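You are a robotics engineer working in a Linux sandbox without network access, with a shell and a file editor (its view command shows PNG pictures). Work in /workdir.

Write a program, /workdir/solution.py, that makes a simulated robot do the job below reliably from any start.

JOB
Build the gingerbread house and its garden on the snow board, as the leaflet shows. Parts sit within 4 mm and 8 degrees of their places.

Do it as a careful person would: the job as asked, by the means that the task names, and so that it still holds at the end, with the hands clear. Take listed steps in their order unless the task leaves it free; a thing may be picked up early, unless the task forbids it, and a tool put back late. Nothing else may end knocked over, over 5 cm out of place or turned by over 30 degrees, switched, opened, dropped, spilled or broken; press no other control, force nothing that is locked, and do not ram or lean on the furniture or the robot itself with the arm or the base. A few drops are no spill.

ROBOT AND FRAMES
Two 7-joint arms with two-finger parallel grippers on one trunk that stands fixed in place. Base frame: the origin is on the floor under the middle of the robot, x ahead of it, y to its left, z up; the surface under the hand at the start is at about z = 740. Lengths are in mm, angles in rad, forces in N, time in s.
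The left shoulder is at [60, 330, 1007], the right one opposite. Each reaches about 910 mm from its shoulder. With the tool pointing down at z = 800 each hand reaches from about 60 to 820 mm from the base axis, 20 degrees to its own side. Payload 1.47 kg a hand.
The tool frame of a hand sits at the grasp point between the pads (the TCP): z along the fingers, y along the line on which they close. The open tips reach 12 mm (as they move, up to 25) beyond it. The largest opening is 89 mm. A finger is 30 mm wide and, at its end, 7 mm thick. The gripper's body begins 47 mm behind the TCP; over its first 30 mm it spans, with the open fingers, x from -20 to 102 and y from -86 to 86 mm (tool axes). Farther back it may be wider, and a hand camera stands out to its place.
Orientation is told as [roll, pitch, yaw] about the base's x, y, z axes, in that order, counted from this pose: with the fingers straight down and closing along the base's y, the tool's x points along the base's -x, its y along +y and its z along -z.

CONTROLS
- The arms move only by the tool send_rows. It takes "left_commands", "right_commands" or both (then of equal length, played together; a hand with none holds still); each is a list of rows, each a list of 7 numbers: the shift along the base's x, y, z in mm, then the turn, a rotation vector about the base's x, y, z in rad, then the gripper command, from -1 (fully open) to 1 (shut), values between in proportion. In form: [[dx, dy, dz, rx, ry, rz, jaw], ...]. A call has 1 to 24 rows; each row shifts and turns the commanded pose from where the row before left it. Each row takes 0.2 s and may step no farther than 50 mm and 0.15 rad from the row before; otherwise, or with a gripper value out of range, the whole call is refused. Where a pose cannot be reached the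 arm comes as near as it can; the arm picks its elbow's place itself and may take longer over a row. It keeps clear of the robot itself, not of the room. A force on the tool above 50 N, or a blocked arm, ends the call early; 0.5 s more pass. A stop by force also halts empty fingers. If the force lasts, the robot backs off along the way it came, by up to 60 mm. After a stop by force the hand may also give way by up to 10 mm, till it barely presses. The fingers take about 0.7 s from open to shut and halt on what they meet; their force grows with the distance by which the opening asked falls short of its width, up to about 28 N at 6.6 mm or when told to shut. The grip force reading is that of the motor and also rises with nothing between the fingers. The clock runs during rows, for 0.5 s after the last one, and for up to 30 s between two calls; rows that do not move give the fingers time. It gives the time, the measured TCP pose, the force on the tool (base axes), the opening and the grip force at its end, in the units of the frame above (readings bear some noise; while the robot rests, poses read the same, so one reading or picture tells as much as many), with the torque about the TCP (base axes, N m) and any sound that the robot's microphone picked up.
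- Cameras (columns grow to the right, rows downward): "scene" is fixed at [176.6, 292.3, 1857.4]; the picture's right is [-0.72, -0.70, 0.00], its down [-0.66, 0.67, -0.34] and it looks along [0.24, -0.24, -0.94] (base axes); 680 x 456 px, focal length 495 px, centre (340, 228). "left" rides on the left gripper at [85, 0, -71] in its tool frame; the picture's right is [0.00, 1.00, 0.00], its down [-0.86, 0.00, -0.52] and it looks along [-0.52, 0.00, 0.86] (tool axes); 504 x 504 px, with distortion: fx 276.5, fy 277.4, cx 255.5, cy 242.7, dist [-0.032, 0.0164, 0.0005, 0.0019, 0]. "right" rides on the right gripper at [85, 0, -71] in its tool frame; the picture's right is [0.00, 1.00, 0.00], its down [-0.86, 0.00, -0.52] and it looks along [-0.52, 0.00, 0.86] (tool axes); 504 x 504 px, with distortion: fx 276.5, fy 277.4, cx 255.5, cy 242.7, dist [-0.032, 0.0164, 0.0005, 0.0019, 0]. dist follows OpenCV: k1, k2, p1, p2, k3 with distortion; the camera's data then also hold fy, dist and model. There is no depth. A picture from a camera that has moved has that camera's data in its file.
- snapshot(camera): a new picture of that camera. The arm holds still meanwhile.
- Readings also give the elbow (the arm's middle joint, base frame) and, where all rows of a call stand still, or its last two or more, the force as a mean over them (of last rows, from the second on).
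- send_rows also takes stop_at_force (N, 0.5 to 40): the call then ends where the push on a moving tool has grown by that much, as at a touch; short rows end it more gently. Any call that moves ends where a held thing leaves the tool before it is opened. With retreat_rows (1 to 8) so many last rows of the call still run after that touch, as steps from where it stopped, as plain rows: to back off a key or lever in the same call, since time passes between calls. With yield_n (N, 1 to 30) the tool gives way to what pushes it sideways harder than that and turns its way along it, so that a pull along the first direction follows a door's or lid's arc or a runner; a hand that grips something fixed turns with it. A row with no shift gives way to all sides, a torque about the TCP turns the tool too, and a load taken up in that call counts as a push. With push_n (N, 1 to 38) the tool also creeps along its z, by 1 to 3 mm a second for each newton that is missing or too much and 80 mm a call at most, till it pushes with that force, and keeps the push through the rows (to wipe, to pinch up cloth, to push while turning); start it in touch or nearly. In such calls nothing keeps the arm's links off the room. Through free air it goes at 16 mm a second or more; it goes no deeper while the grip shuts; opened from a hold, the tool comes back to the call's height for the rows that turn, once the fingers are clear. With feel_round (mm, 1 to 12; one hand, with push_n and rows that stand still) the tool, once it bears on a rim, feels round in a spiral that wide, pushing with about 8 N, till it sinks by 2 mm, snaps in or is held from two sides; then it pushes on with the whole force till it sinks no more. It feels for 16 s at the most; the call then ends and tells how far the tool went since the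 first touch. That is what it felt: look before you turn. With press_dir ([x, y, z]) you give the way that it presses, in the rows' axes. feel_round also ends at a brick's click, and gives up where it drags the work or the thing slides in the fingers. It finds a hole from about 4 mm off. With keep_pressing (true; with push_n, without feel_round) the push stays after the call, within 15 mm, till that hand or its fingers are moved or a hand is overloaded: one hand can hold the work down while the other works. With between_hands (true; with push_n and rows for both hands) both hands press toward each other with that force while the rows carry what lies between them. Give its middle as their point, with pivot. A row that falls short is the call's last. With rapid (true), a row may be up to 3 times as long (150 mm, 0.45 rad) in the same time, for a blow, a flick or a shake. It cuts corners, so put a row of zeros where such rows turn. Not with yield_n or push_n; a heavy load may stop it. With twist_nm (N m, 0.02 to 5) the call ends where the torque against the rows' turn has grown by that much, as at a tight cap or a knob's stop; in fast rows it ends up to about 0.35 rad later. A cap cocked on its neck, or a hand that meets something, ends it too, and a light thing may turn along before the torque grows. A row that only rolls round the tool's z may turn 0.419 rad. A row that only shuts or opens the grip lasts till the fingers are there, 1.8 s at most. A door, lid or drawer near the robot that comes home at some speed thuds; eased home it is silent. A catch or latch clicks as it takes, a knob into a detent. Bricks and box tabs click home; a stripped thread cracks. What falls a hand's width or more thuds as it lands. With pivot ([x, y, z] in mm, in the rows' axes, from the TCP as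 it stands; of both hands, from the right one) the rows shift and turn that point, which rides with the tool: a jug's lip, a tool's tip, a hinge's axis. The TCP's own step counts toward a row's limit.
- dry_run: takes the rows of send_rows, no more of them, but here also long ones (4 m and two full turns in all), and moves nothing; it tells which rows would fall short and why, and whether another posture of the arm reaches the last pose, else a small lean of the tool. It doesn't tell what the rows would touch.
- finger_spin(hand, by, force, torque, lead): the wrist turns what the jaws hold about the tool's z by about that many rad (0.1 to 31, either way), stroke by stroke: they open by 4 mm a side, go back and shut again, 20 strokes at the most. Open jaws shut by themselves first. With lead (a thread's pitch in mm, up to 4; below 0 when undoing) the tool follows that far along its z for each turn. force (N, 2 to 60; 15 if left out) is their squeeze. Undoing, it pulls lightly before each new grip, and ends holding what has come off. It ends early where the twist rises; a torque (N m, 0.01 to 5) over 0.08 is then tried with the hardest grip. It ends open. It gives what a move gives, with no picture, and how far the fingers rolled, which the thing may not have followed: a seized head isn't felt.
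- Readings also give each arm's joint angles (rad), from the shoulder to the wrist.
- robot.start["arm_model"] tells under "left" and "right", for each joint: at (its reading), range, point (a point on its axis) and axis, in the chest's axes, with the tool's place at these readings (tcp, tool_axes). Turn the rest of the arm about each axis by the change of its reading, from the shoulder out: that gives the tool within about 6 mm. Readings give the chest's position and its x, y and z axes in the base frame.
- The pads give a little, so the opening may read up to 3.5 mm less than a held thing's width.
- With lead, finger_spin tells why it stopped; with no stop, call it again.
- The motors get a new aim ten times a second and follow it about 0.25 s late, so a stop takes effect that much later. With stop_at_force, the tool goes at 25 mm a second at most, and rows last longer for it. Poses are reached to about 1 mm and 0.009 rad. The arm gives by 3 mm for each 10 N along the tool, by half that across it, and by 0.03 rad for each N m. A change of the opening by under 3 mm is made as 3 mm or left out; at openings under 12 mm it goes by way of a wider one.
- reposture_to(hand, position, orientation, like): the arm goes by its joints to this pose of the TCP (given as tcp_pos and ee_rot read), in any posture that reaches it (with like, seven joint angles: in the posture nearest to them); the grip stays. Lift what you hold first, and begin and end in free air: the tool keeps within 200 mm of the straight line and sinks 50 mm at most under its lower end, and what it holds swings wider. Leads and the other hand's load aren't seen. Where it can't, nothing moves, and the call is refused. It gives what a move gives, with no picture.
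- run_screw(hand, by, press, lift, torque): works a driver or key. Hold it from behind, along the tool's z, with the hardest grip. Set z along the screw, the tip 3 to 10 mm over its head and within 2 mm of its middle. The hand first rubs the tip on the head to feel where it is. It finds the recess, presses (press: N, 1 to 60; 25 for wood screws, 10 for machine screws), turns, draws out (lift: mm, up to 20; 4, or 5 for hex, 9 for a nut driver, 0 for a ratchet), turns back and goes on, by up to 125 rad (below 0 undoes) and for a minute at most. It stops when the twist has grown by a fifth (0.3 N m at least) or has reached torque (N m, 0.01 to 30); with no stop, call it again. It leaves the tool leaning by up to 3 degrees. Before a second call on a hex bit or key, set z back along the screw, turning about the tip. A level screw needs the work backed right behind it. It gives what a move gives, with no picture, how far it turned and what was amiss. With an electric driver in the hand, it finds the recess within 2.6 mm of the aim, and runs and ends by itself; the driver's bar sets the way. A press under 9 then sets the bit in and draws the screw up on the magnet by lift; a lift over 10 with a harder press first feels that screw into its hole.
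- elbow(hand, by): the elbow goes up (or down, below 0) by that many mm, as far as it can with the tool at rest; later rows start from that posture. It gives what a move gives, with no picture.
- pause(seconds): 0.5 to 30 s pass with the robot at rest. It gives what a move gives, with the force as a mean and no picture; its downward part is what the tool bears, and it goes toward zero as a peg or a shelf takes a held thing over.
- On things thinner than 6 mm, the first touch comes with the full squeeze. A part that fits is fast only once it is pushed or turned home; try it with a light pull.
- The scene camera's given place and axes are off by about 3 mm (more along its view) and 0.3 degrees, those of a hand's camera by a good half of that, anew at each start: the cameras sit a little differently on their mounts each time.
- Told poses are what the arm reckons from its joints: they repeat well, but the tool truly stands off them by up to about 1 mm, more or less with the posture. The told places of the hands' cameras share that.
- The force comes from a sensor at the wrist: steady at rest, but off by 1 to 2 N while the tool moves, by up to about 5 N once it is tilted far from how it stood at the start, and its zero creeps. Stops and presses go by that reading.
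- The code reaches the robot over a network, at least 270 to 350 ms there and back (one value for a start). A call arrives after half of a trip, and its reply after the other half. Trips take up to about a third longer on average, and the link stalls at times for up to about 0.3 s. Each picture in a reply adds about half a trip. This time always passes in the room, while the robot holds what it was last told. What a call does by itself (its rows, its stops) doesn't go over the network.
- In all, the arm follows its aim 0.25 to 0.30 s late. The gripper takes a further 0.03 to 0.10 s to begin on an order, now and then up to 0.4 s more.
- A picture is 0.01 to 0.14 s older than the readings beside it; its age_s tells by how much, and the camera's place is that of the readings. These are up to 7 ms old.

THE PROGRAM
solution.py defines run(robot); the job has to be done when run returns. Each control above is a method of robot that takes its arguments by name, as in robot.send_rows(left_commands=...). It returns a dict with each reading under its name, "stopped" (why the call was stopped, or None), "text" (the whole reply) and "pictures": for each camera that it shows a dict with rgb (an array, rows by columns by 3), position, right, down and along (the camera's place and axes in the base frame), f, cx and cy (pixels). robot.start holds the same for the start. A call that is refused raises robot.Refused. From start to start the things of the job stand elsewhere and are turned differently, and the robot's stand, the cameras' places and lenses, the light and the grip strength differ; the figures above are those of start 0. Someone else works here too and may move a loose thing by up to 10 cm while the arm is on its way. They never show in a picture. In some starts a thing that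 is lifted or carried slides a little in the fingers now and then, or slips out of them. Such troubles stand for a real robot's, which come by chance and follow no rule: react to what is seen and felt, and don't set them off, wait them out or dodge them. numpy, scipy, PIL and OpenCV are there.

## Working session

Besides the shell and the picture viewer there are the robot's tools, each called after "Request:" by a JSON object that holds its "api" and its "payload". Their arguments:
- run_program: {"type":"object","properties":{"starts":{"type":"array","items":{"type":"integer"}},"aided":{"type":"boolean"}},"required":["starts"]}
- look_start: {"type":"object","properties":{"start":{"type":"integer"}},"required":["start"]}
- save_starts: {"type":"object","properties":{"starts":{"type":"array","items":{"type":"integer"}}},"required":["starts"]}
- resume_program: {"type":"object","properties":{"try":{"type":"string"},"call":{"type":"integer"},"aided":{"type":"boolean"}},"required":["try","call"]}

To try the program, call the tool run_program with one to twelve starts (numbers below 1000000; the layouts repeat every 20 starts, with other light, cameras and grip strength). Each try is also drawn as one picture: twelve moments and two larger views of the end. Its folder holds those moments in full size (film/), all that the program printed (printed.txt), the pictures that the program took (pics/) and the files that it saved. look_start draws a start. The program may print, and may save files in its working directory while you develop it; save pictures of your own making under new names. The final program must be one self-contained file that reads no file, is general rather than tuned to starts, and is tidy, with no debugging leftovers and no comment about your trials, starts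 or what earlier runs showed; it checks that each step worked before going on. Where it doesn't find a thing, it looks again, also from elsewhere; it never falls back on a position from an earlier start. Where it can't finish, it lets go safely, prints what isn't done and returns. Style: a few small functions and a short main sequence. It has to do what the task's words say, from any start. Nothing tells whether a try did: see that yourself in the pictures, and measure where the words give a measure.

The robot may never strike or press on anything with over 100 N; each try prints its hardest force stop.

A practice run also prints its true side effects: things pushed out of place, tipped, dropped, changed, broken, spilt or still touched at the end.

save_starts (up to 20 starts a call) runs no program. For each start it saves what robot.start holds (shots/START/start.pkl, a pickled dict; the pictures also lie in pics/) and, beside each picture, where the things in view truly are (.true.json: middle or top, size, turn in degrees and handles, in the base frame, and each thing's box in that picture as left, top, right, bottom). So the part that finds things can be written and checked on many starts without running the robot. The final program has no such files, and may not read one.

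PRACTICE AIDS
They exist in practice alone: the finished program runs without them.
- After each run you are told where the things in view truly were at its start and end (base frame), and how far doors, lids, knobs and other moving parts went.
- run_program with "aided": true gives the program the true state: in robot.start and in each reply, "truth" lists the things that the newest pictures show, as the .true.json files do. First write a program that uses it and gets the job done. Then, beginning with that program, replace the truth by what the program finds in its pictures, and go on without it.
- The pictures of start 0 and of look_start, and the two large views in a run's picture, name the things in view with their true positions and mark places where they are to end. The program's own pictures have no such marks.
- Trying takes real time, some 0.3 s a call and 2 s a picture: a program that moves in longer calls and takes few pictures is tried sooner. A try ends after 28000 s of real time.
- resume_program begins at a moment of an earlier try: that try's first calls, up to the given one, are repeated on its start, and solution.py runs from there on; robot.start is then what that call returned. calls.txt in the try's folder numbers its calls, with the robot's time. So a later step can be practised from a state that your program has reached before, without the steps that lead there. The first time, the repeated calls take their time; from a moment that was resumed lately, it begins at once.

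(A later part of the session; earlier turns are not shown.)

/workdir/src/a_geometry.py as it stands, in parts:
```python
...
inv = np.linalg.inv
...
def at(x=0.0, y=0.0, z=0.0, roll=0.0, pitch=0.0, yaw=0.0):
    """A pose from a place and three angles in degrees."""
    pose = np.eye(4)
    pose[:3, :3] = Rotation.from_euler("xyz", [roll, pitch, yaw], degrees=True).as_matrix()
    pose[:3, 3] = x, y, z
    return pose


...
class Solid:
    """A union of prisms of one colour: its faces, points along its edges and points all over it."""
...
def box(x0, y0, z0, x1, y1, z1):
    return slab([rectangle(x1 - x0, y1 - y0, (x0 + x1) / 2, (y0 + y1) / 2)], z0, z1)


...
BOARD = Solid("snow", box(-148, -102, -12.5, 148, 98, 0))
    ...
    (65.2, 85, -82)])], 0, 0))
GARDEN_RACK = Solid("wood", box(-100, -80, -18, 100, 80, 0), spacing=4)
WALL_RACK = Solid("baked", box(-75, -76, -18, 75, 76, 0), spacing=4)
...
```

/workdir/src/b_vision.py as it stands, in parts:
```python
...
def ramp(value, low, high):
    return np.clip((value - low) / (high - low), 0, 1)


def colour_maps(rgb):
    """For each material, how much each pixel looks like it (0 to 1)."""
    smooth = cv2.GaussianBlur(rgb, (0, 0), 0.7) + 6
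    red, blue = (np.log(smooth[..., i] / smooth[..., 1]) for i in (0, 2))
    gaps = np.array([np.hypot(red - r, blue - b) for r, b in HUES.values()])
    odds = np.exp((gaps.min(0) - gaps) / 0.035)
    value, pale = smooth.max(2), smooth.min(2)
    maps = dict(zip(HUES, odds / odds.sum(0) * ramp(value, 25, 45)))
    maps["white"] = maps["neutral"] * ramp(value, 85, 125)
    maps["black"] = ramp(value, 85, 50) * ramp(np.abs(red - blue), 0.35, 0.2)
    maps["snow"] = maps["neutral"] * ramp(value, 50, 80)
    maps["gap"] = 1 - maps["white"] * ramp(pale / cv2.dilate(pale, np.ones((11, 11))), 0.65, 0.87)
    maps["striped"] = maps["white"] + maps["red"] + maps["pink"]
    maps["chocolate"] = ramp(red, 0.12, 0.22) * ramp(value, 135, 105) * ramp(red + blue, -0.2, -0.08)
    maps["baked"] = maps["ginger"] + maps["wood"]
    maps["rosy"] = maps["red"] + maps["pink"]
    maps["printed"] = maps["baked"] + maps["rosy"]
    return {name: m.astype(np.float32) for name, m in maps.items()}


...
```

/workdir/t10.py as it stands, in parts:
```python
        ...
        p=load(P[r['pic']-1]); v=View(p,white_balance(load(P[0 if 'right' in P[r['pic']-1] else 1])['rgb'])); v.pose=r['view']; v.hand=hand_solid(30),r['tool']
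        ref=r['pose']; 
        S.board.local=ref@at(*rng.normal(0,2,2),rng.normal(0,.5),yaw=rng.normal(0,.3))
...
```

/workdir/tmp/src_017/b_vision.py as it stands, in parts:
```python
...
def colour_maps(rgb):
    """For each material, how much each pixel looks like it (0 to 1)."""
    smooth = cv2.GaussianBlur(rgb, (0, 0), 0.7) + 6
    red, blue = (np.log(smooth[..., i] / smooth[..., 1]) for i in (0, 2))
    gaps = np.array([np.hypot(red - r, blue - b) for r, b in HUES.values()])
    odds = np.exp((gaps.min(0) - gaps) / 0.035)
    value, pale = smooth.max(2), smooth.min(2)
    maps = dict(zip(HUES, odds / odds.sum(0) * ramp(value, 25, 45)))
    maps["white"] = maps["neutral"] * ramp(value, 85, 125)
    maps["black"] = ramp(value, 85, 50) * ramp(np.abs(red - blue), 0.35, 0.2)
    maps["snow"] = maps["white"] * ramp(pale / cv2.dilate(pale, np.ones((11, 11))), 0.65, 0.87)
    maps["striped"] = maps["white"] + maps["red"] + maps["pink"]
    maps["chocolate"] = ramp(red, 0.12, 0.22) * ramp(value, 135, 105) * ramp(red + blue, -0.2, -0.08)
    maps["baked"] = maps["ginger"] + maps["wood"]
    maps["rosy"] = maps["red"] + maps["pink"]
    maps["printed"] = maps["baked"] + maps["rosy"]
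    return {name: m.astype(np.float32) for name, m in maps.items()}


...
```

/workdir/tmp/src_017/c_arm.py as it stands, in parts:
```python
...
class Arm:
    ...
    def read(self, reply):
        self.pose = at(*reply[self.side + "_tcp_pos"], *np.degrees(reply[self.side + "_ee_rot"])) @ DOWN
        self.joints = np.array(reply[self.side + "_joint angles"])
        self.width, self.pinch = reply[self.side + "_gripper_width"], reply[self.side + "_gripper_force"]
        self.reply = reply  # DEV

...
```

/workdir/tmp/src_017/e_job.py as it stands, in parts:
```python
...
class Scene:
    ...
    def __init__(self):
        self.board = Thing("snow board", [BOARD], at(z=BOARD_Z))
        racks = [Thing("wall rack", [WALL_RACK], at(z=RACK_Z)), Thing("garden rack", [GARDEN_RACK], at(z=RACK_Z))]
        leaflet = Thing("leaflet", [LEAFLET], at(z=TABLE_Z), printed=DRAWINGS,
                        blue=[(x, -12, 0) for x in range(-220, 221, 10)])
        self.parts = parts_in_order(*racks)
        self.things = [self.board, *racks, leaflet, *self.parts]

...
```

View /workdir/tmp/a.png

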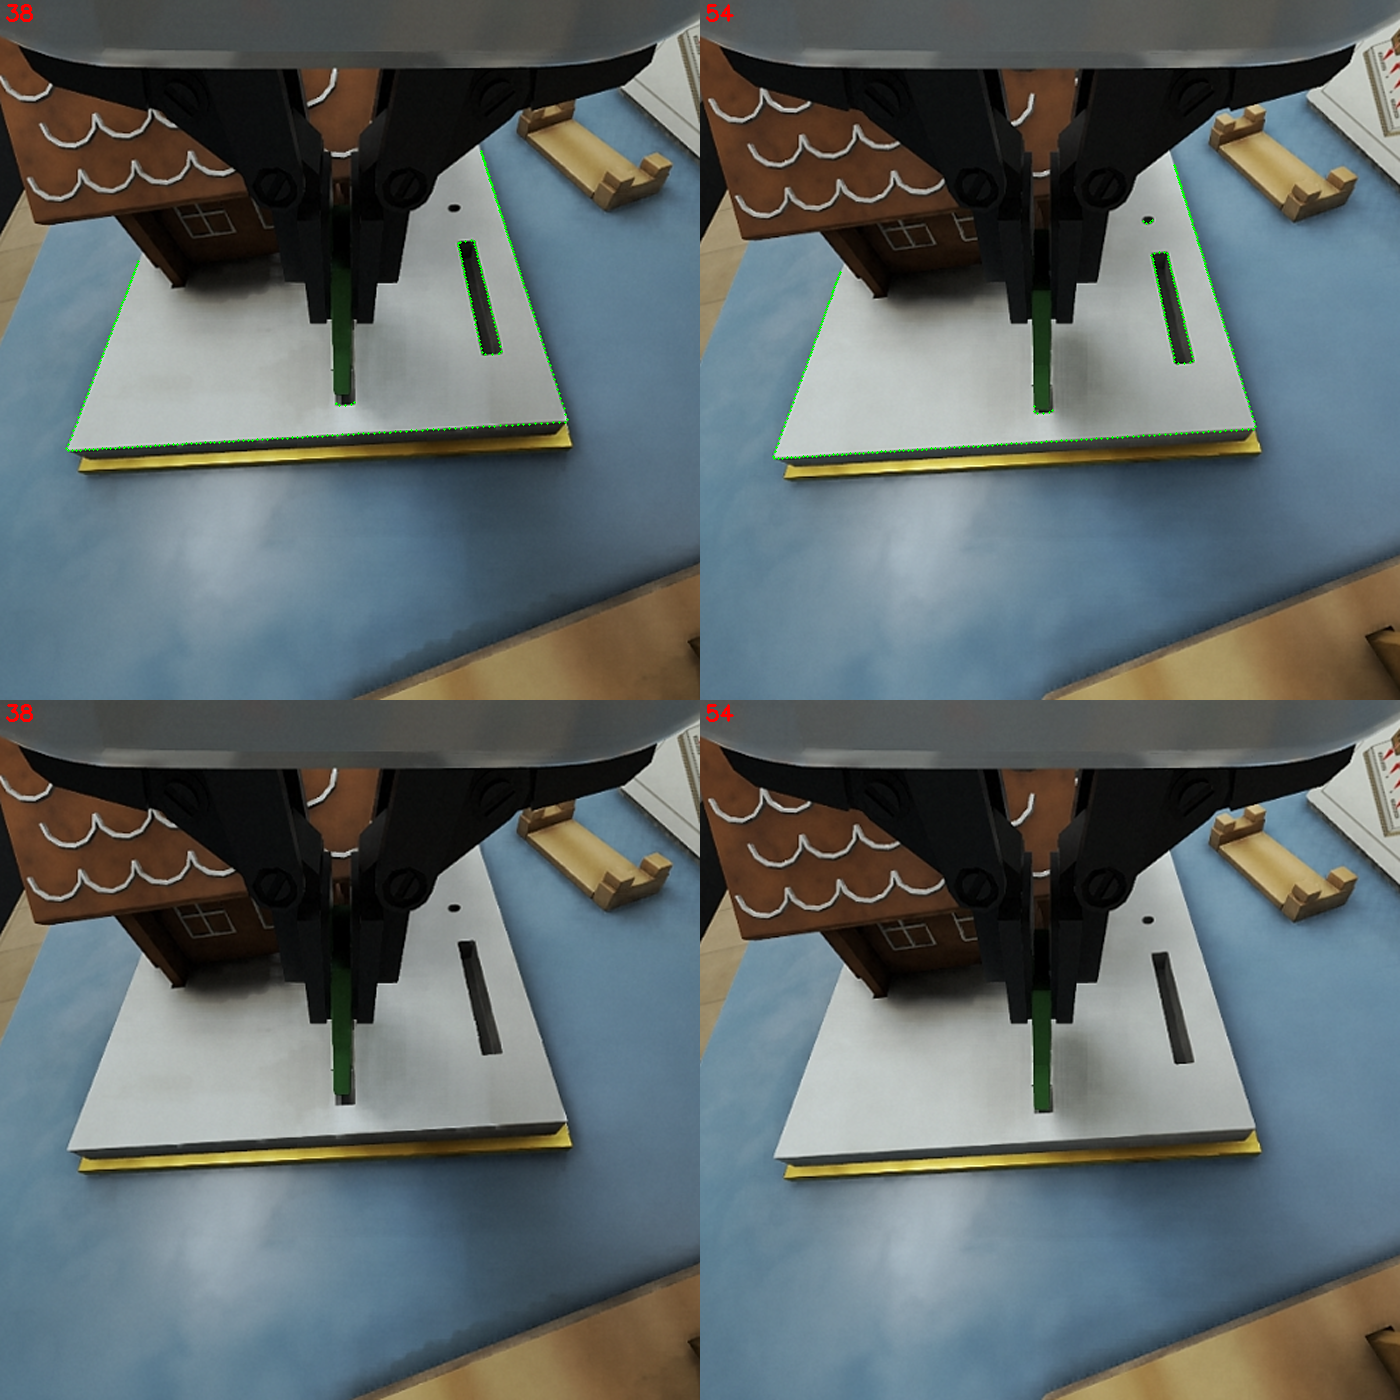

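```bash
cd /workdir && cp tmp/src_017/*.py src/ && python3 - <<'E'
def sub(f,a,b,n=1):
    s=open(f).read(); assert s.count(a)>=1,(f,a); open(f,'w').write(s.replace(a,b) if n==0 else s.replace(a,b,n))
f='src/b_vision.py'
sub(f,'''    maps["snow"] = maps["white"] * ramp(pale / cv2.dilate(pale, np.ones((11, 11))), 0.65, 0.87)
''','''    bright = ramp(pale / cv2.dilate(pale, np.ones((11, 11))), 0.65, 0.87)
    maps["snow"] = np.maximum(maps["white"] * bright, cv2.dilate(maps["yellow"], np.ones((7, 7))))
''')
sub('t10.py',"ref=r['pose']; ","ref=r['pose']; ref=ref@at(y=(inv(ref)@at(*b['centre'][:2],760))[1,3]+2) if n==100 and r['pic']>48 else ref")
E
python3 t10.py runs/017_start100 runs/017_start101 runs/017_start106 runs/017_start117 runs/015_start109 runs/015_start102 runs/015_start103 2>&1 | cut -c1-170
```

```text
   10 right wall 0.58 n601 [-0.   5.3 -0.2] true [ 1.4 -3.7  0.6]
   12 right wall 0.62 n438 [ 0.1  5.3 -0.2] true [ 1.2 -3.6  0.4]
   15 left wall 0.64 n478 [0.  5.1 0. ] true [ 1.  -3.6  0.3]
   23 roof panel 0.56 n368 [ 4.7  2.6 -0.3] true [-3.1 -0.9 -0.4]
   26 roof panel 0.58 n358 [-1.6  3.1  1.5] true [ 2.4 -1.7 -0.8]
   28 roof panel 0.69 n306 [-1.4  2.6  1. ] true [ 1.9 -1.3 -0.4]
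   31 candy stick 0.66 n501 [0.  5.5 0. ] true [ 1.1 -3.6  0.4]
runs/017_start100 36 share [0.58 0.89] vs old [-0.07  0.31  0.02] [0.94 2.05 0.38] truth [ 0.9   0.24 -0.12] [0.88 1.55 0.33]
   12 right wall 0.61 n609 [-0.   4.8 -0.3] true [ 3.1 -6.2  1. ]
   14 right wall 0.65 n498 [-0.   4.9 -0.3] true [ 3.  -6.   1.3]
   16 right wall 0.66 n475 [-0.   4.9 -0.1] true [ 3.1 -6.1  1.1]
   19 left wall 0.64 n480 [ 0.1  5.  -0.1] true [ 2.7 -6.1  1.2]
   27 roof panel 0.51 n349 [4.1 3.1 0.9] true [-2.6 -4.7 -1.8]
   30 roof panel 0.56 n380 [-1.4  2.6  0.6] true [ 2.9 -3.5  0.4]
   32 roof panel 0.64 n363 [-1.8  2.2 -0.4] true [ 3.3 -3.1  1.9]
   35 candy stick 0.68 n501 [ 0.   5.  -0.1] true [ 0.7 -6.1  0.6]
   38 lower tree 0.85 n376 [-7.8  0.1  0.1] true [8.5 0.3 0.6]
   68 lower tree 0.84 n377 [ 8.7 -0.2 -0.1] true [-9.1 -0.9 -0. ]
   93 red lollipop 0.81 n142 [-0.2 -5.  -0.3] true [-0.6  6.9  0.5]
runs/017_start101 38 share [0.6  0.88] vs old [ 0.05  0.72 -0.01] [2.05 1.97 0.26] truth [ 0.54 -0.8   0.29] [2.47 2.66 0.58]
   74 upper tree 0.61 n376 [ 1.9 -4.9  1. ] true [-1.4  6.  -0.5]
   76 upper tree 0.59 n306 [ 2.7 -5.1  0.2] true [-1.7  6.1  0.6]
runs/017_start106 28 share [0.67 0.93] vs old [ 0.16 -0.33  0.07] [0.6  1.3  0.27] truth [0.84 0.68 0.36] [1.05 1.54 0.53]
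runs/017_start117 5 share [0.84 0.95] vs old [0.   0.   0.06] [0.02 0.01 0.1 ] truth [-0.74  4.39  0.07] [1.69 1.18 0.44]
   11 right wall 0.61 n487 [ 0.   5.4 -0.1] true [-2.  -7.   0.4]
   23 roof panel 0.50 n339 [-2.4  2.6 -0.1] true [ 0.4 -4.8 -1. ]
   26 roof panel 0.66 n336 [ 1.8  1.7 -0.3] true [-2.  -3.4  0.2]
   28 roof panel 0.64 n348 [ 5.5  1.6 -0.4] true [-6.  -3.5  0.7]
   31 candy stick 0.67 n502 [-0.   5.3 -0.1] true [-2.3 -7.   0.7]
runs/015_start109 28 share [0.62 0.93] vs old [ 0.17  0.56 -0.01] [1.18 1.47 0.15] truth [-1.48 -0.39  0.5 ] [1.27 2.56 0.49]
   32 right wall 0.58 n600 [-0.   5.4  0. ] true [ 2.5 -4.7  1.5]
   34 right wall 0.65 n465 [ 0.1  5.3 -0.2] true [ 2.5 -4.5  1.5]
   37 left wall 0.59 n601 [-0.   5.3 -0.1] true [ 2.2 -4.2  1.5]
   39 left wall 0.64 n436 [ 0.   5.3 -0.1] true [ 2.4 -4.   1.4]
   49 roof panel 0.67 n334 [2.3 3.4 0.6] true [ 0.2 -2.6 -1.3]
   51 roof panel 0.68 n354 [1.1 3.4 1.4] true [ 1.6 -2.6 -2. ]
   54 roof panel 0.64 n297 [-1.   3.5  1.3] true [ 2.2 -2.8 -0.5]
   57 candy stick 0.64 n537 [ 0.   5.5 -0.1] true [ 2.6 -4.8  0.7]
   59 candy stick 0.63 n544 [ 0.   5.4 -0.2] true [ 2.5 -4.6  0.9]
   74 upper tree 0.91 n186 [-1.2  1.8  0.6] true [ 2.6  0.1 -0.2]
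   82 fence 0.89 n303 [-0.   6.8  0.1] true [-0.5  1.5  0.3]
   85 fence 0.66 n245 [-0.4 10.4  0.4] true [-0.3  0.9  0.6]
   87 fence 0.34 n250 [-0.6  0.9 -0.6] true [-0.1 10.8  1.7]
   89 fence 0.19 n246 [4.5 9.9 0.2] true [-5.1  1.9  1. ]
   91 fence 0.51 n242 [-0.3 -0.3  0.3] true [-0.2 12.8  0.9]
   93 fence 0.46 n234 [-0.5 -0.6  0.6] true [-0.1 12.5  0.5]
   95 fence 0.54 n231 [ 0.5  0.7 -0.8] true [-1.2 11.6  2. ]
   97 fence 0.46 n227 [-0.5 -0.6  0.7] true [-0.1 12.4  0.4]
   99 fence 0.30 n223 [-1.6  0.2 -0.2] true [ 1.2 11.8  1.3]
   101 fence 0.51 n237 [ 0.2  1.  -1.1] true [-0.7 11.1  2. ]
   106 fence 0.71 n248 [-0.4  9.8  0.6] true [-0.4  1.   0.5]
   108 fence 0.23 n250 [3.5 9.  0.3] true [-4.6  1.8  0.8]
   110 fence 0.49 n246 [ 0.4 -9.3 -0.5] true [-1.5 21.6  1.9]
   114 fence 0.31 n239 [-3.  -0.2  0.2] true [ 2.8 12.1  1.3]
   116 fence 0.57 n247 [ 0.7  0.9 -1. ] true [-1.7 11.4  2.5]
   118 fence 0.39 n238 [-0.7 -3.3  0. ] true [-0.1 15.5  1.4]
   120 fence 0.36 n234 [-0.5 -2.9 -0.6] true [-0.1 14.9  1.9]
   122 fence 0.29 n243 [-2.6  1.1 -0.4] true [ 2.2 11.1  1.6]
runs/015_start102 50 share [0.29 0.67] vs old [0.01 1.55 0.03] [1.11 3.55 0.46] truth [0.36 3.28 0.91] [1.57 6.49 0.84]
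   17 right wall 0.64 n487 [ 0.   5.3 -0. ] true [ 1.7 -4.8  0.1]
   20 left wall 0.55 n605 [ 0.   5.5 -0.1] true [ 1.5 -4.9  0.1]
   22 left wall 0.63 n454 [ 0.   5.4 -0.1] true [ 1.6 -4.7  0.2]
   70 roof panel 0.71 n339 [1.4 3.4 1.3] true [-1.  -3.3 -0.5]
   73 roof panel 0.62 n386 [-0.9  2.2  1.1] true [ 1.9 -1.1 -0.7]
   75 roof panel 0.72 n327 [-1.3  3.5  1.7] true [ 2.2 -2.8 -1.2]
   78 candy stick 0.67 n502 [-0.   5.5 -0.2] true [ 1.7 -4.5  0.6]
   130 upper tree 0.56 n147 [-0.1 -0.4 -0.2] true [0.6 3.1 1.3]
   198 yellow lollipop 0.91 n147 [ 1.7  0.7 -1. ] true [-0.3  1.4  1.6]
   204 yellow lollipop 0.80 n149 [ 1.8  0.5 -0.7] true [-0.4  1.5  1.1]
runs/015_start103 75 share [0.64 0.87] vs old [0.07 0.44 0.02] [0.45 1.33 0.34] truth [0.65 1.19 0.63] [0.71 1.71 0.54]
```

```bash
cd /workdir && cp tmp/src_017/*.py src/ && python3 - <<'E'
def sub(f,a,b,n=1):
    s=open(f).read(); assert s.count(a)>=1,(f,a); open(f,'w').write(s.replace(a,b) if n==0 else s.replace(a,b,n))
sub('src/b_vision.py','''    maps["striped"]''','''    maps["not gold"] = 1 - maps["yellow"]
    maps["striped"]''')
sub('src/a_geometry.py','GARDEN_RACK =','BOARD_SIDES = Solid("not gold", box(-148, -102, -12.5, 148, 98, 0))\nGARDEN_RACK =')
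sub('src/e_job.py','[BOARD], at','[BOARD, BOARD_SIDES], at')
sub('t10.py',"if n==100 and r['pic']>48 else ref","if (n==100 and r['pic']>48) or (n==102 and r['pic']>80) else ref")
E
python3 t10.py runs/017_start100 runs/017_start101 runs/017_start106 runs/017_start117 runs/015_start109 runs/015_start102 runs/015_start103 2>&1 | cut -c1-170
```

```text
   59 fence 0.58 n429 [-0.5 -1.7  0.3] true [ 0.4  1.7 -0.7]
   61 fence 0.70 n413 [-1.2 -1.5 -0. ] true [ 0.9  1.5 -0.5]
   84 red lollipop 0.93 n276 [ 0.9 -1.9  0.5] true [ 0.   1.9 -0.9]
   86 red lollipop 0.93 n290 [ 0.9 -1.7  0.4] true [ 0.   1.7 -0.9]
   88 red lollipop 0.95 n284 [ 1.  -2.   0.5] true [-0.   2.  -0.9]
   90 red lollipop 0.95 n276 [ 1.1 -2.   0.6] true [-0.3  2.  -1. ]
   95 yellow lollipop 0.97 n300 [ 0.5 -1.6  0.1] true [ 0.3  1.6 -0.5]
runs/017_start100 36 share [0.72 0.9 ] vs old [ 0.02 -0.75  0.07] [0.5  0.67 0.29] truth [ 0.81  1.31 -0.17] [0.61 0.49 0.44]
runs/017_start101 38 share [0.77 0.94] vs old [-0.02 -0.13 -0.04] [0.19 0.26 0.16] truth [0.61 0.05 0.33] [1.19 0.93 0.52]
   74 upper tree 0.90 n726 [2.1 0.  1. ] true [-1.6  1.1 -0.5]
   76 upper tree 0.92 n622 [ 2.6  0.1 -0.1] true [-1.6  0.9  0.8]
runs/017_start106 28 share [0.82 0.91] vs old [0.12 0.01 0.04] [0.63 0.06 0.24] truth [0.87 0.34 0.39] [1.1  0.46 0.52]
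runs/017_start117 5 share [0.84 0.95] vs old [-0.06  0.04  0.15] [0.1  0.07 0.29] truth [-0.68  4.35 -0.02] [1.77 1.24 0.6 ]
runs/015_start109 28 share [0.78 0.87] vs old [ 0.02 -0.16  0.03] [0.2  0.28 0.2 ] truth [-1.34  0.33  0.47] [0.94 1.6  0.49]
   82 fence 0.93 n517 [ 0.  -1.5  0. ] true [-0.5  1.5  0.3]
   91 fence 0.68 n369 [-0.5 -1.6  0.9] true [-0.   1.6  0.4]
   97 fence 0.70 n364 [-0.7 -1.6  1. ] true [0.1 1.6 0.1]
runs/015_start102 50 share [0.65 0.76] vs old [-0.18 -0.47  0.29] [0.3  0.57 0.41] truth [0.52 0.83 0.65] [0.97 0.61 0.56]
   130 upper tree 0.58 n257 [-0.  -0.4 -0.2] true [0.6 3.1 1.2]
runs/015_start103 75 share [0.79 0.85] vs old [-0.02 -0.03  0.02] [0.37 0.21 0.21] truth [0.75 1.66 0.63] [0.76 0.62 0.47]
```

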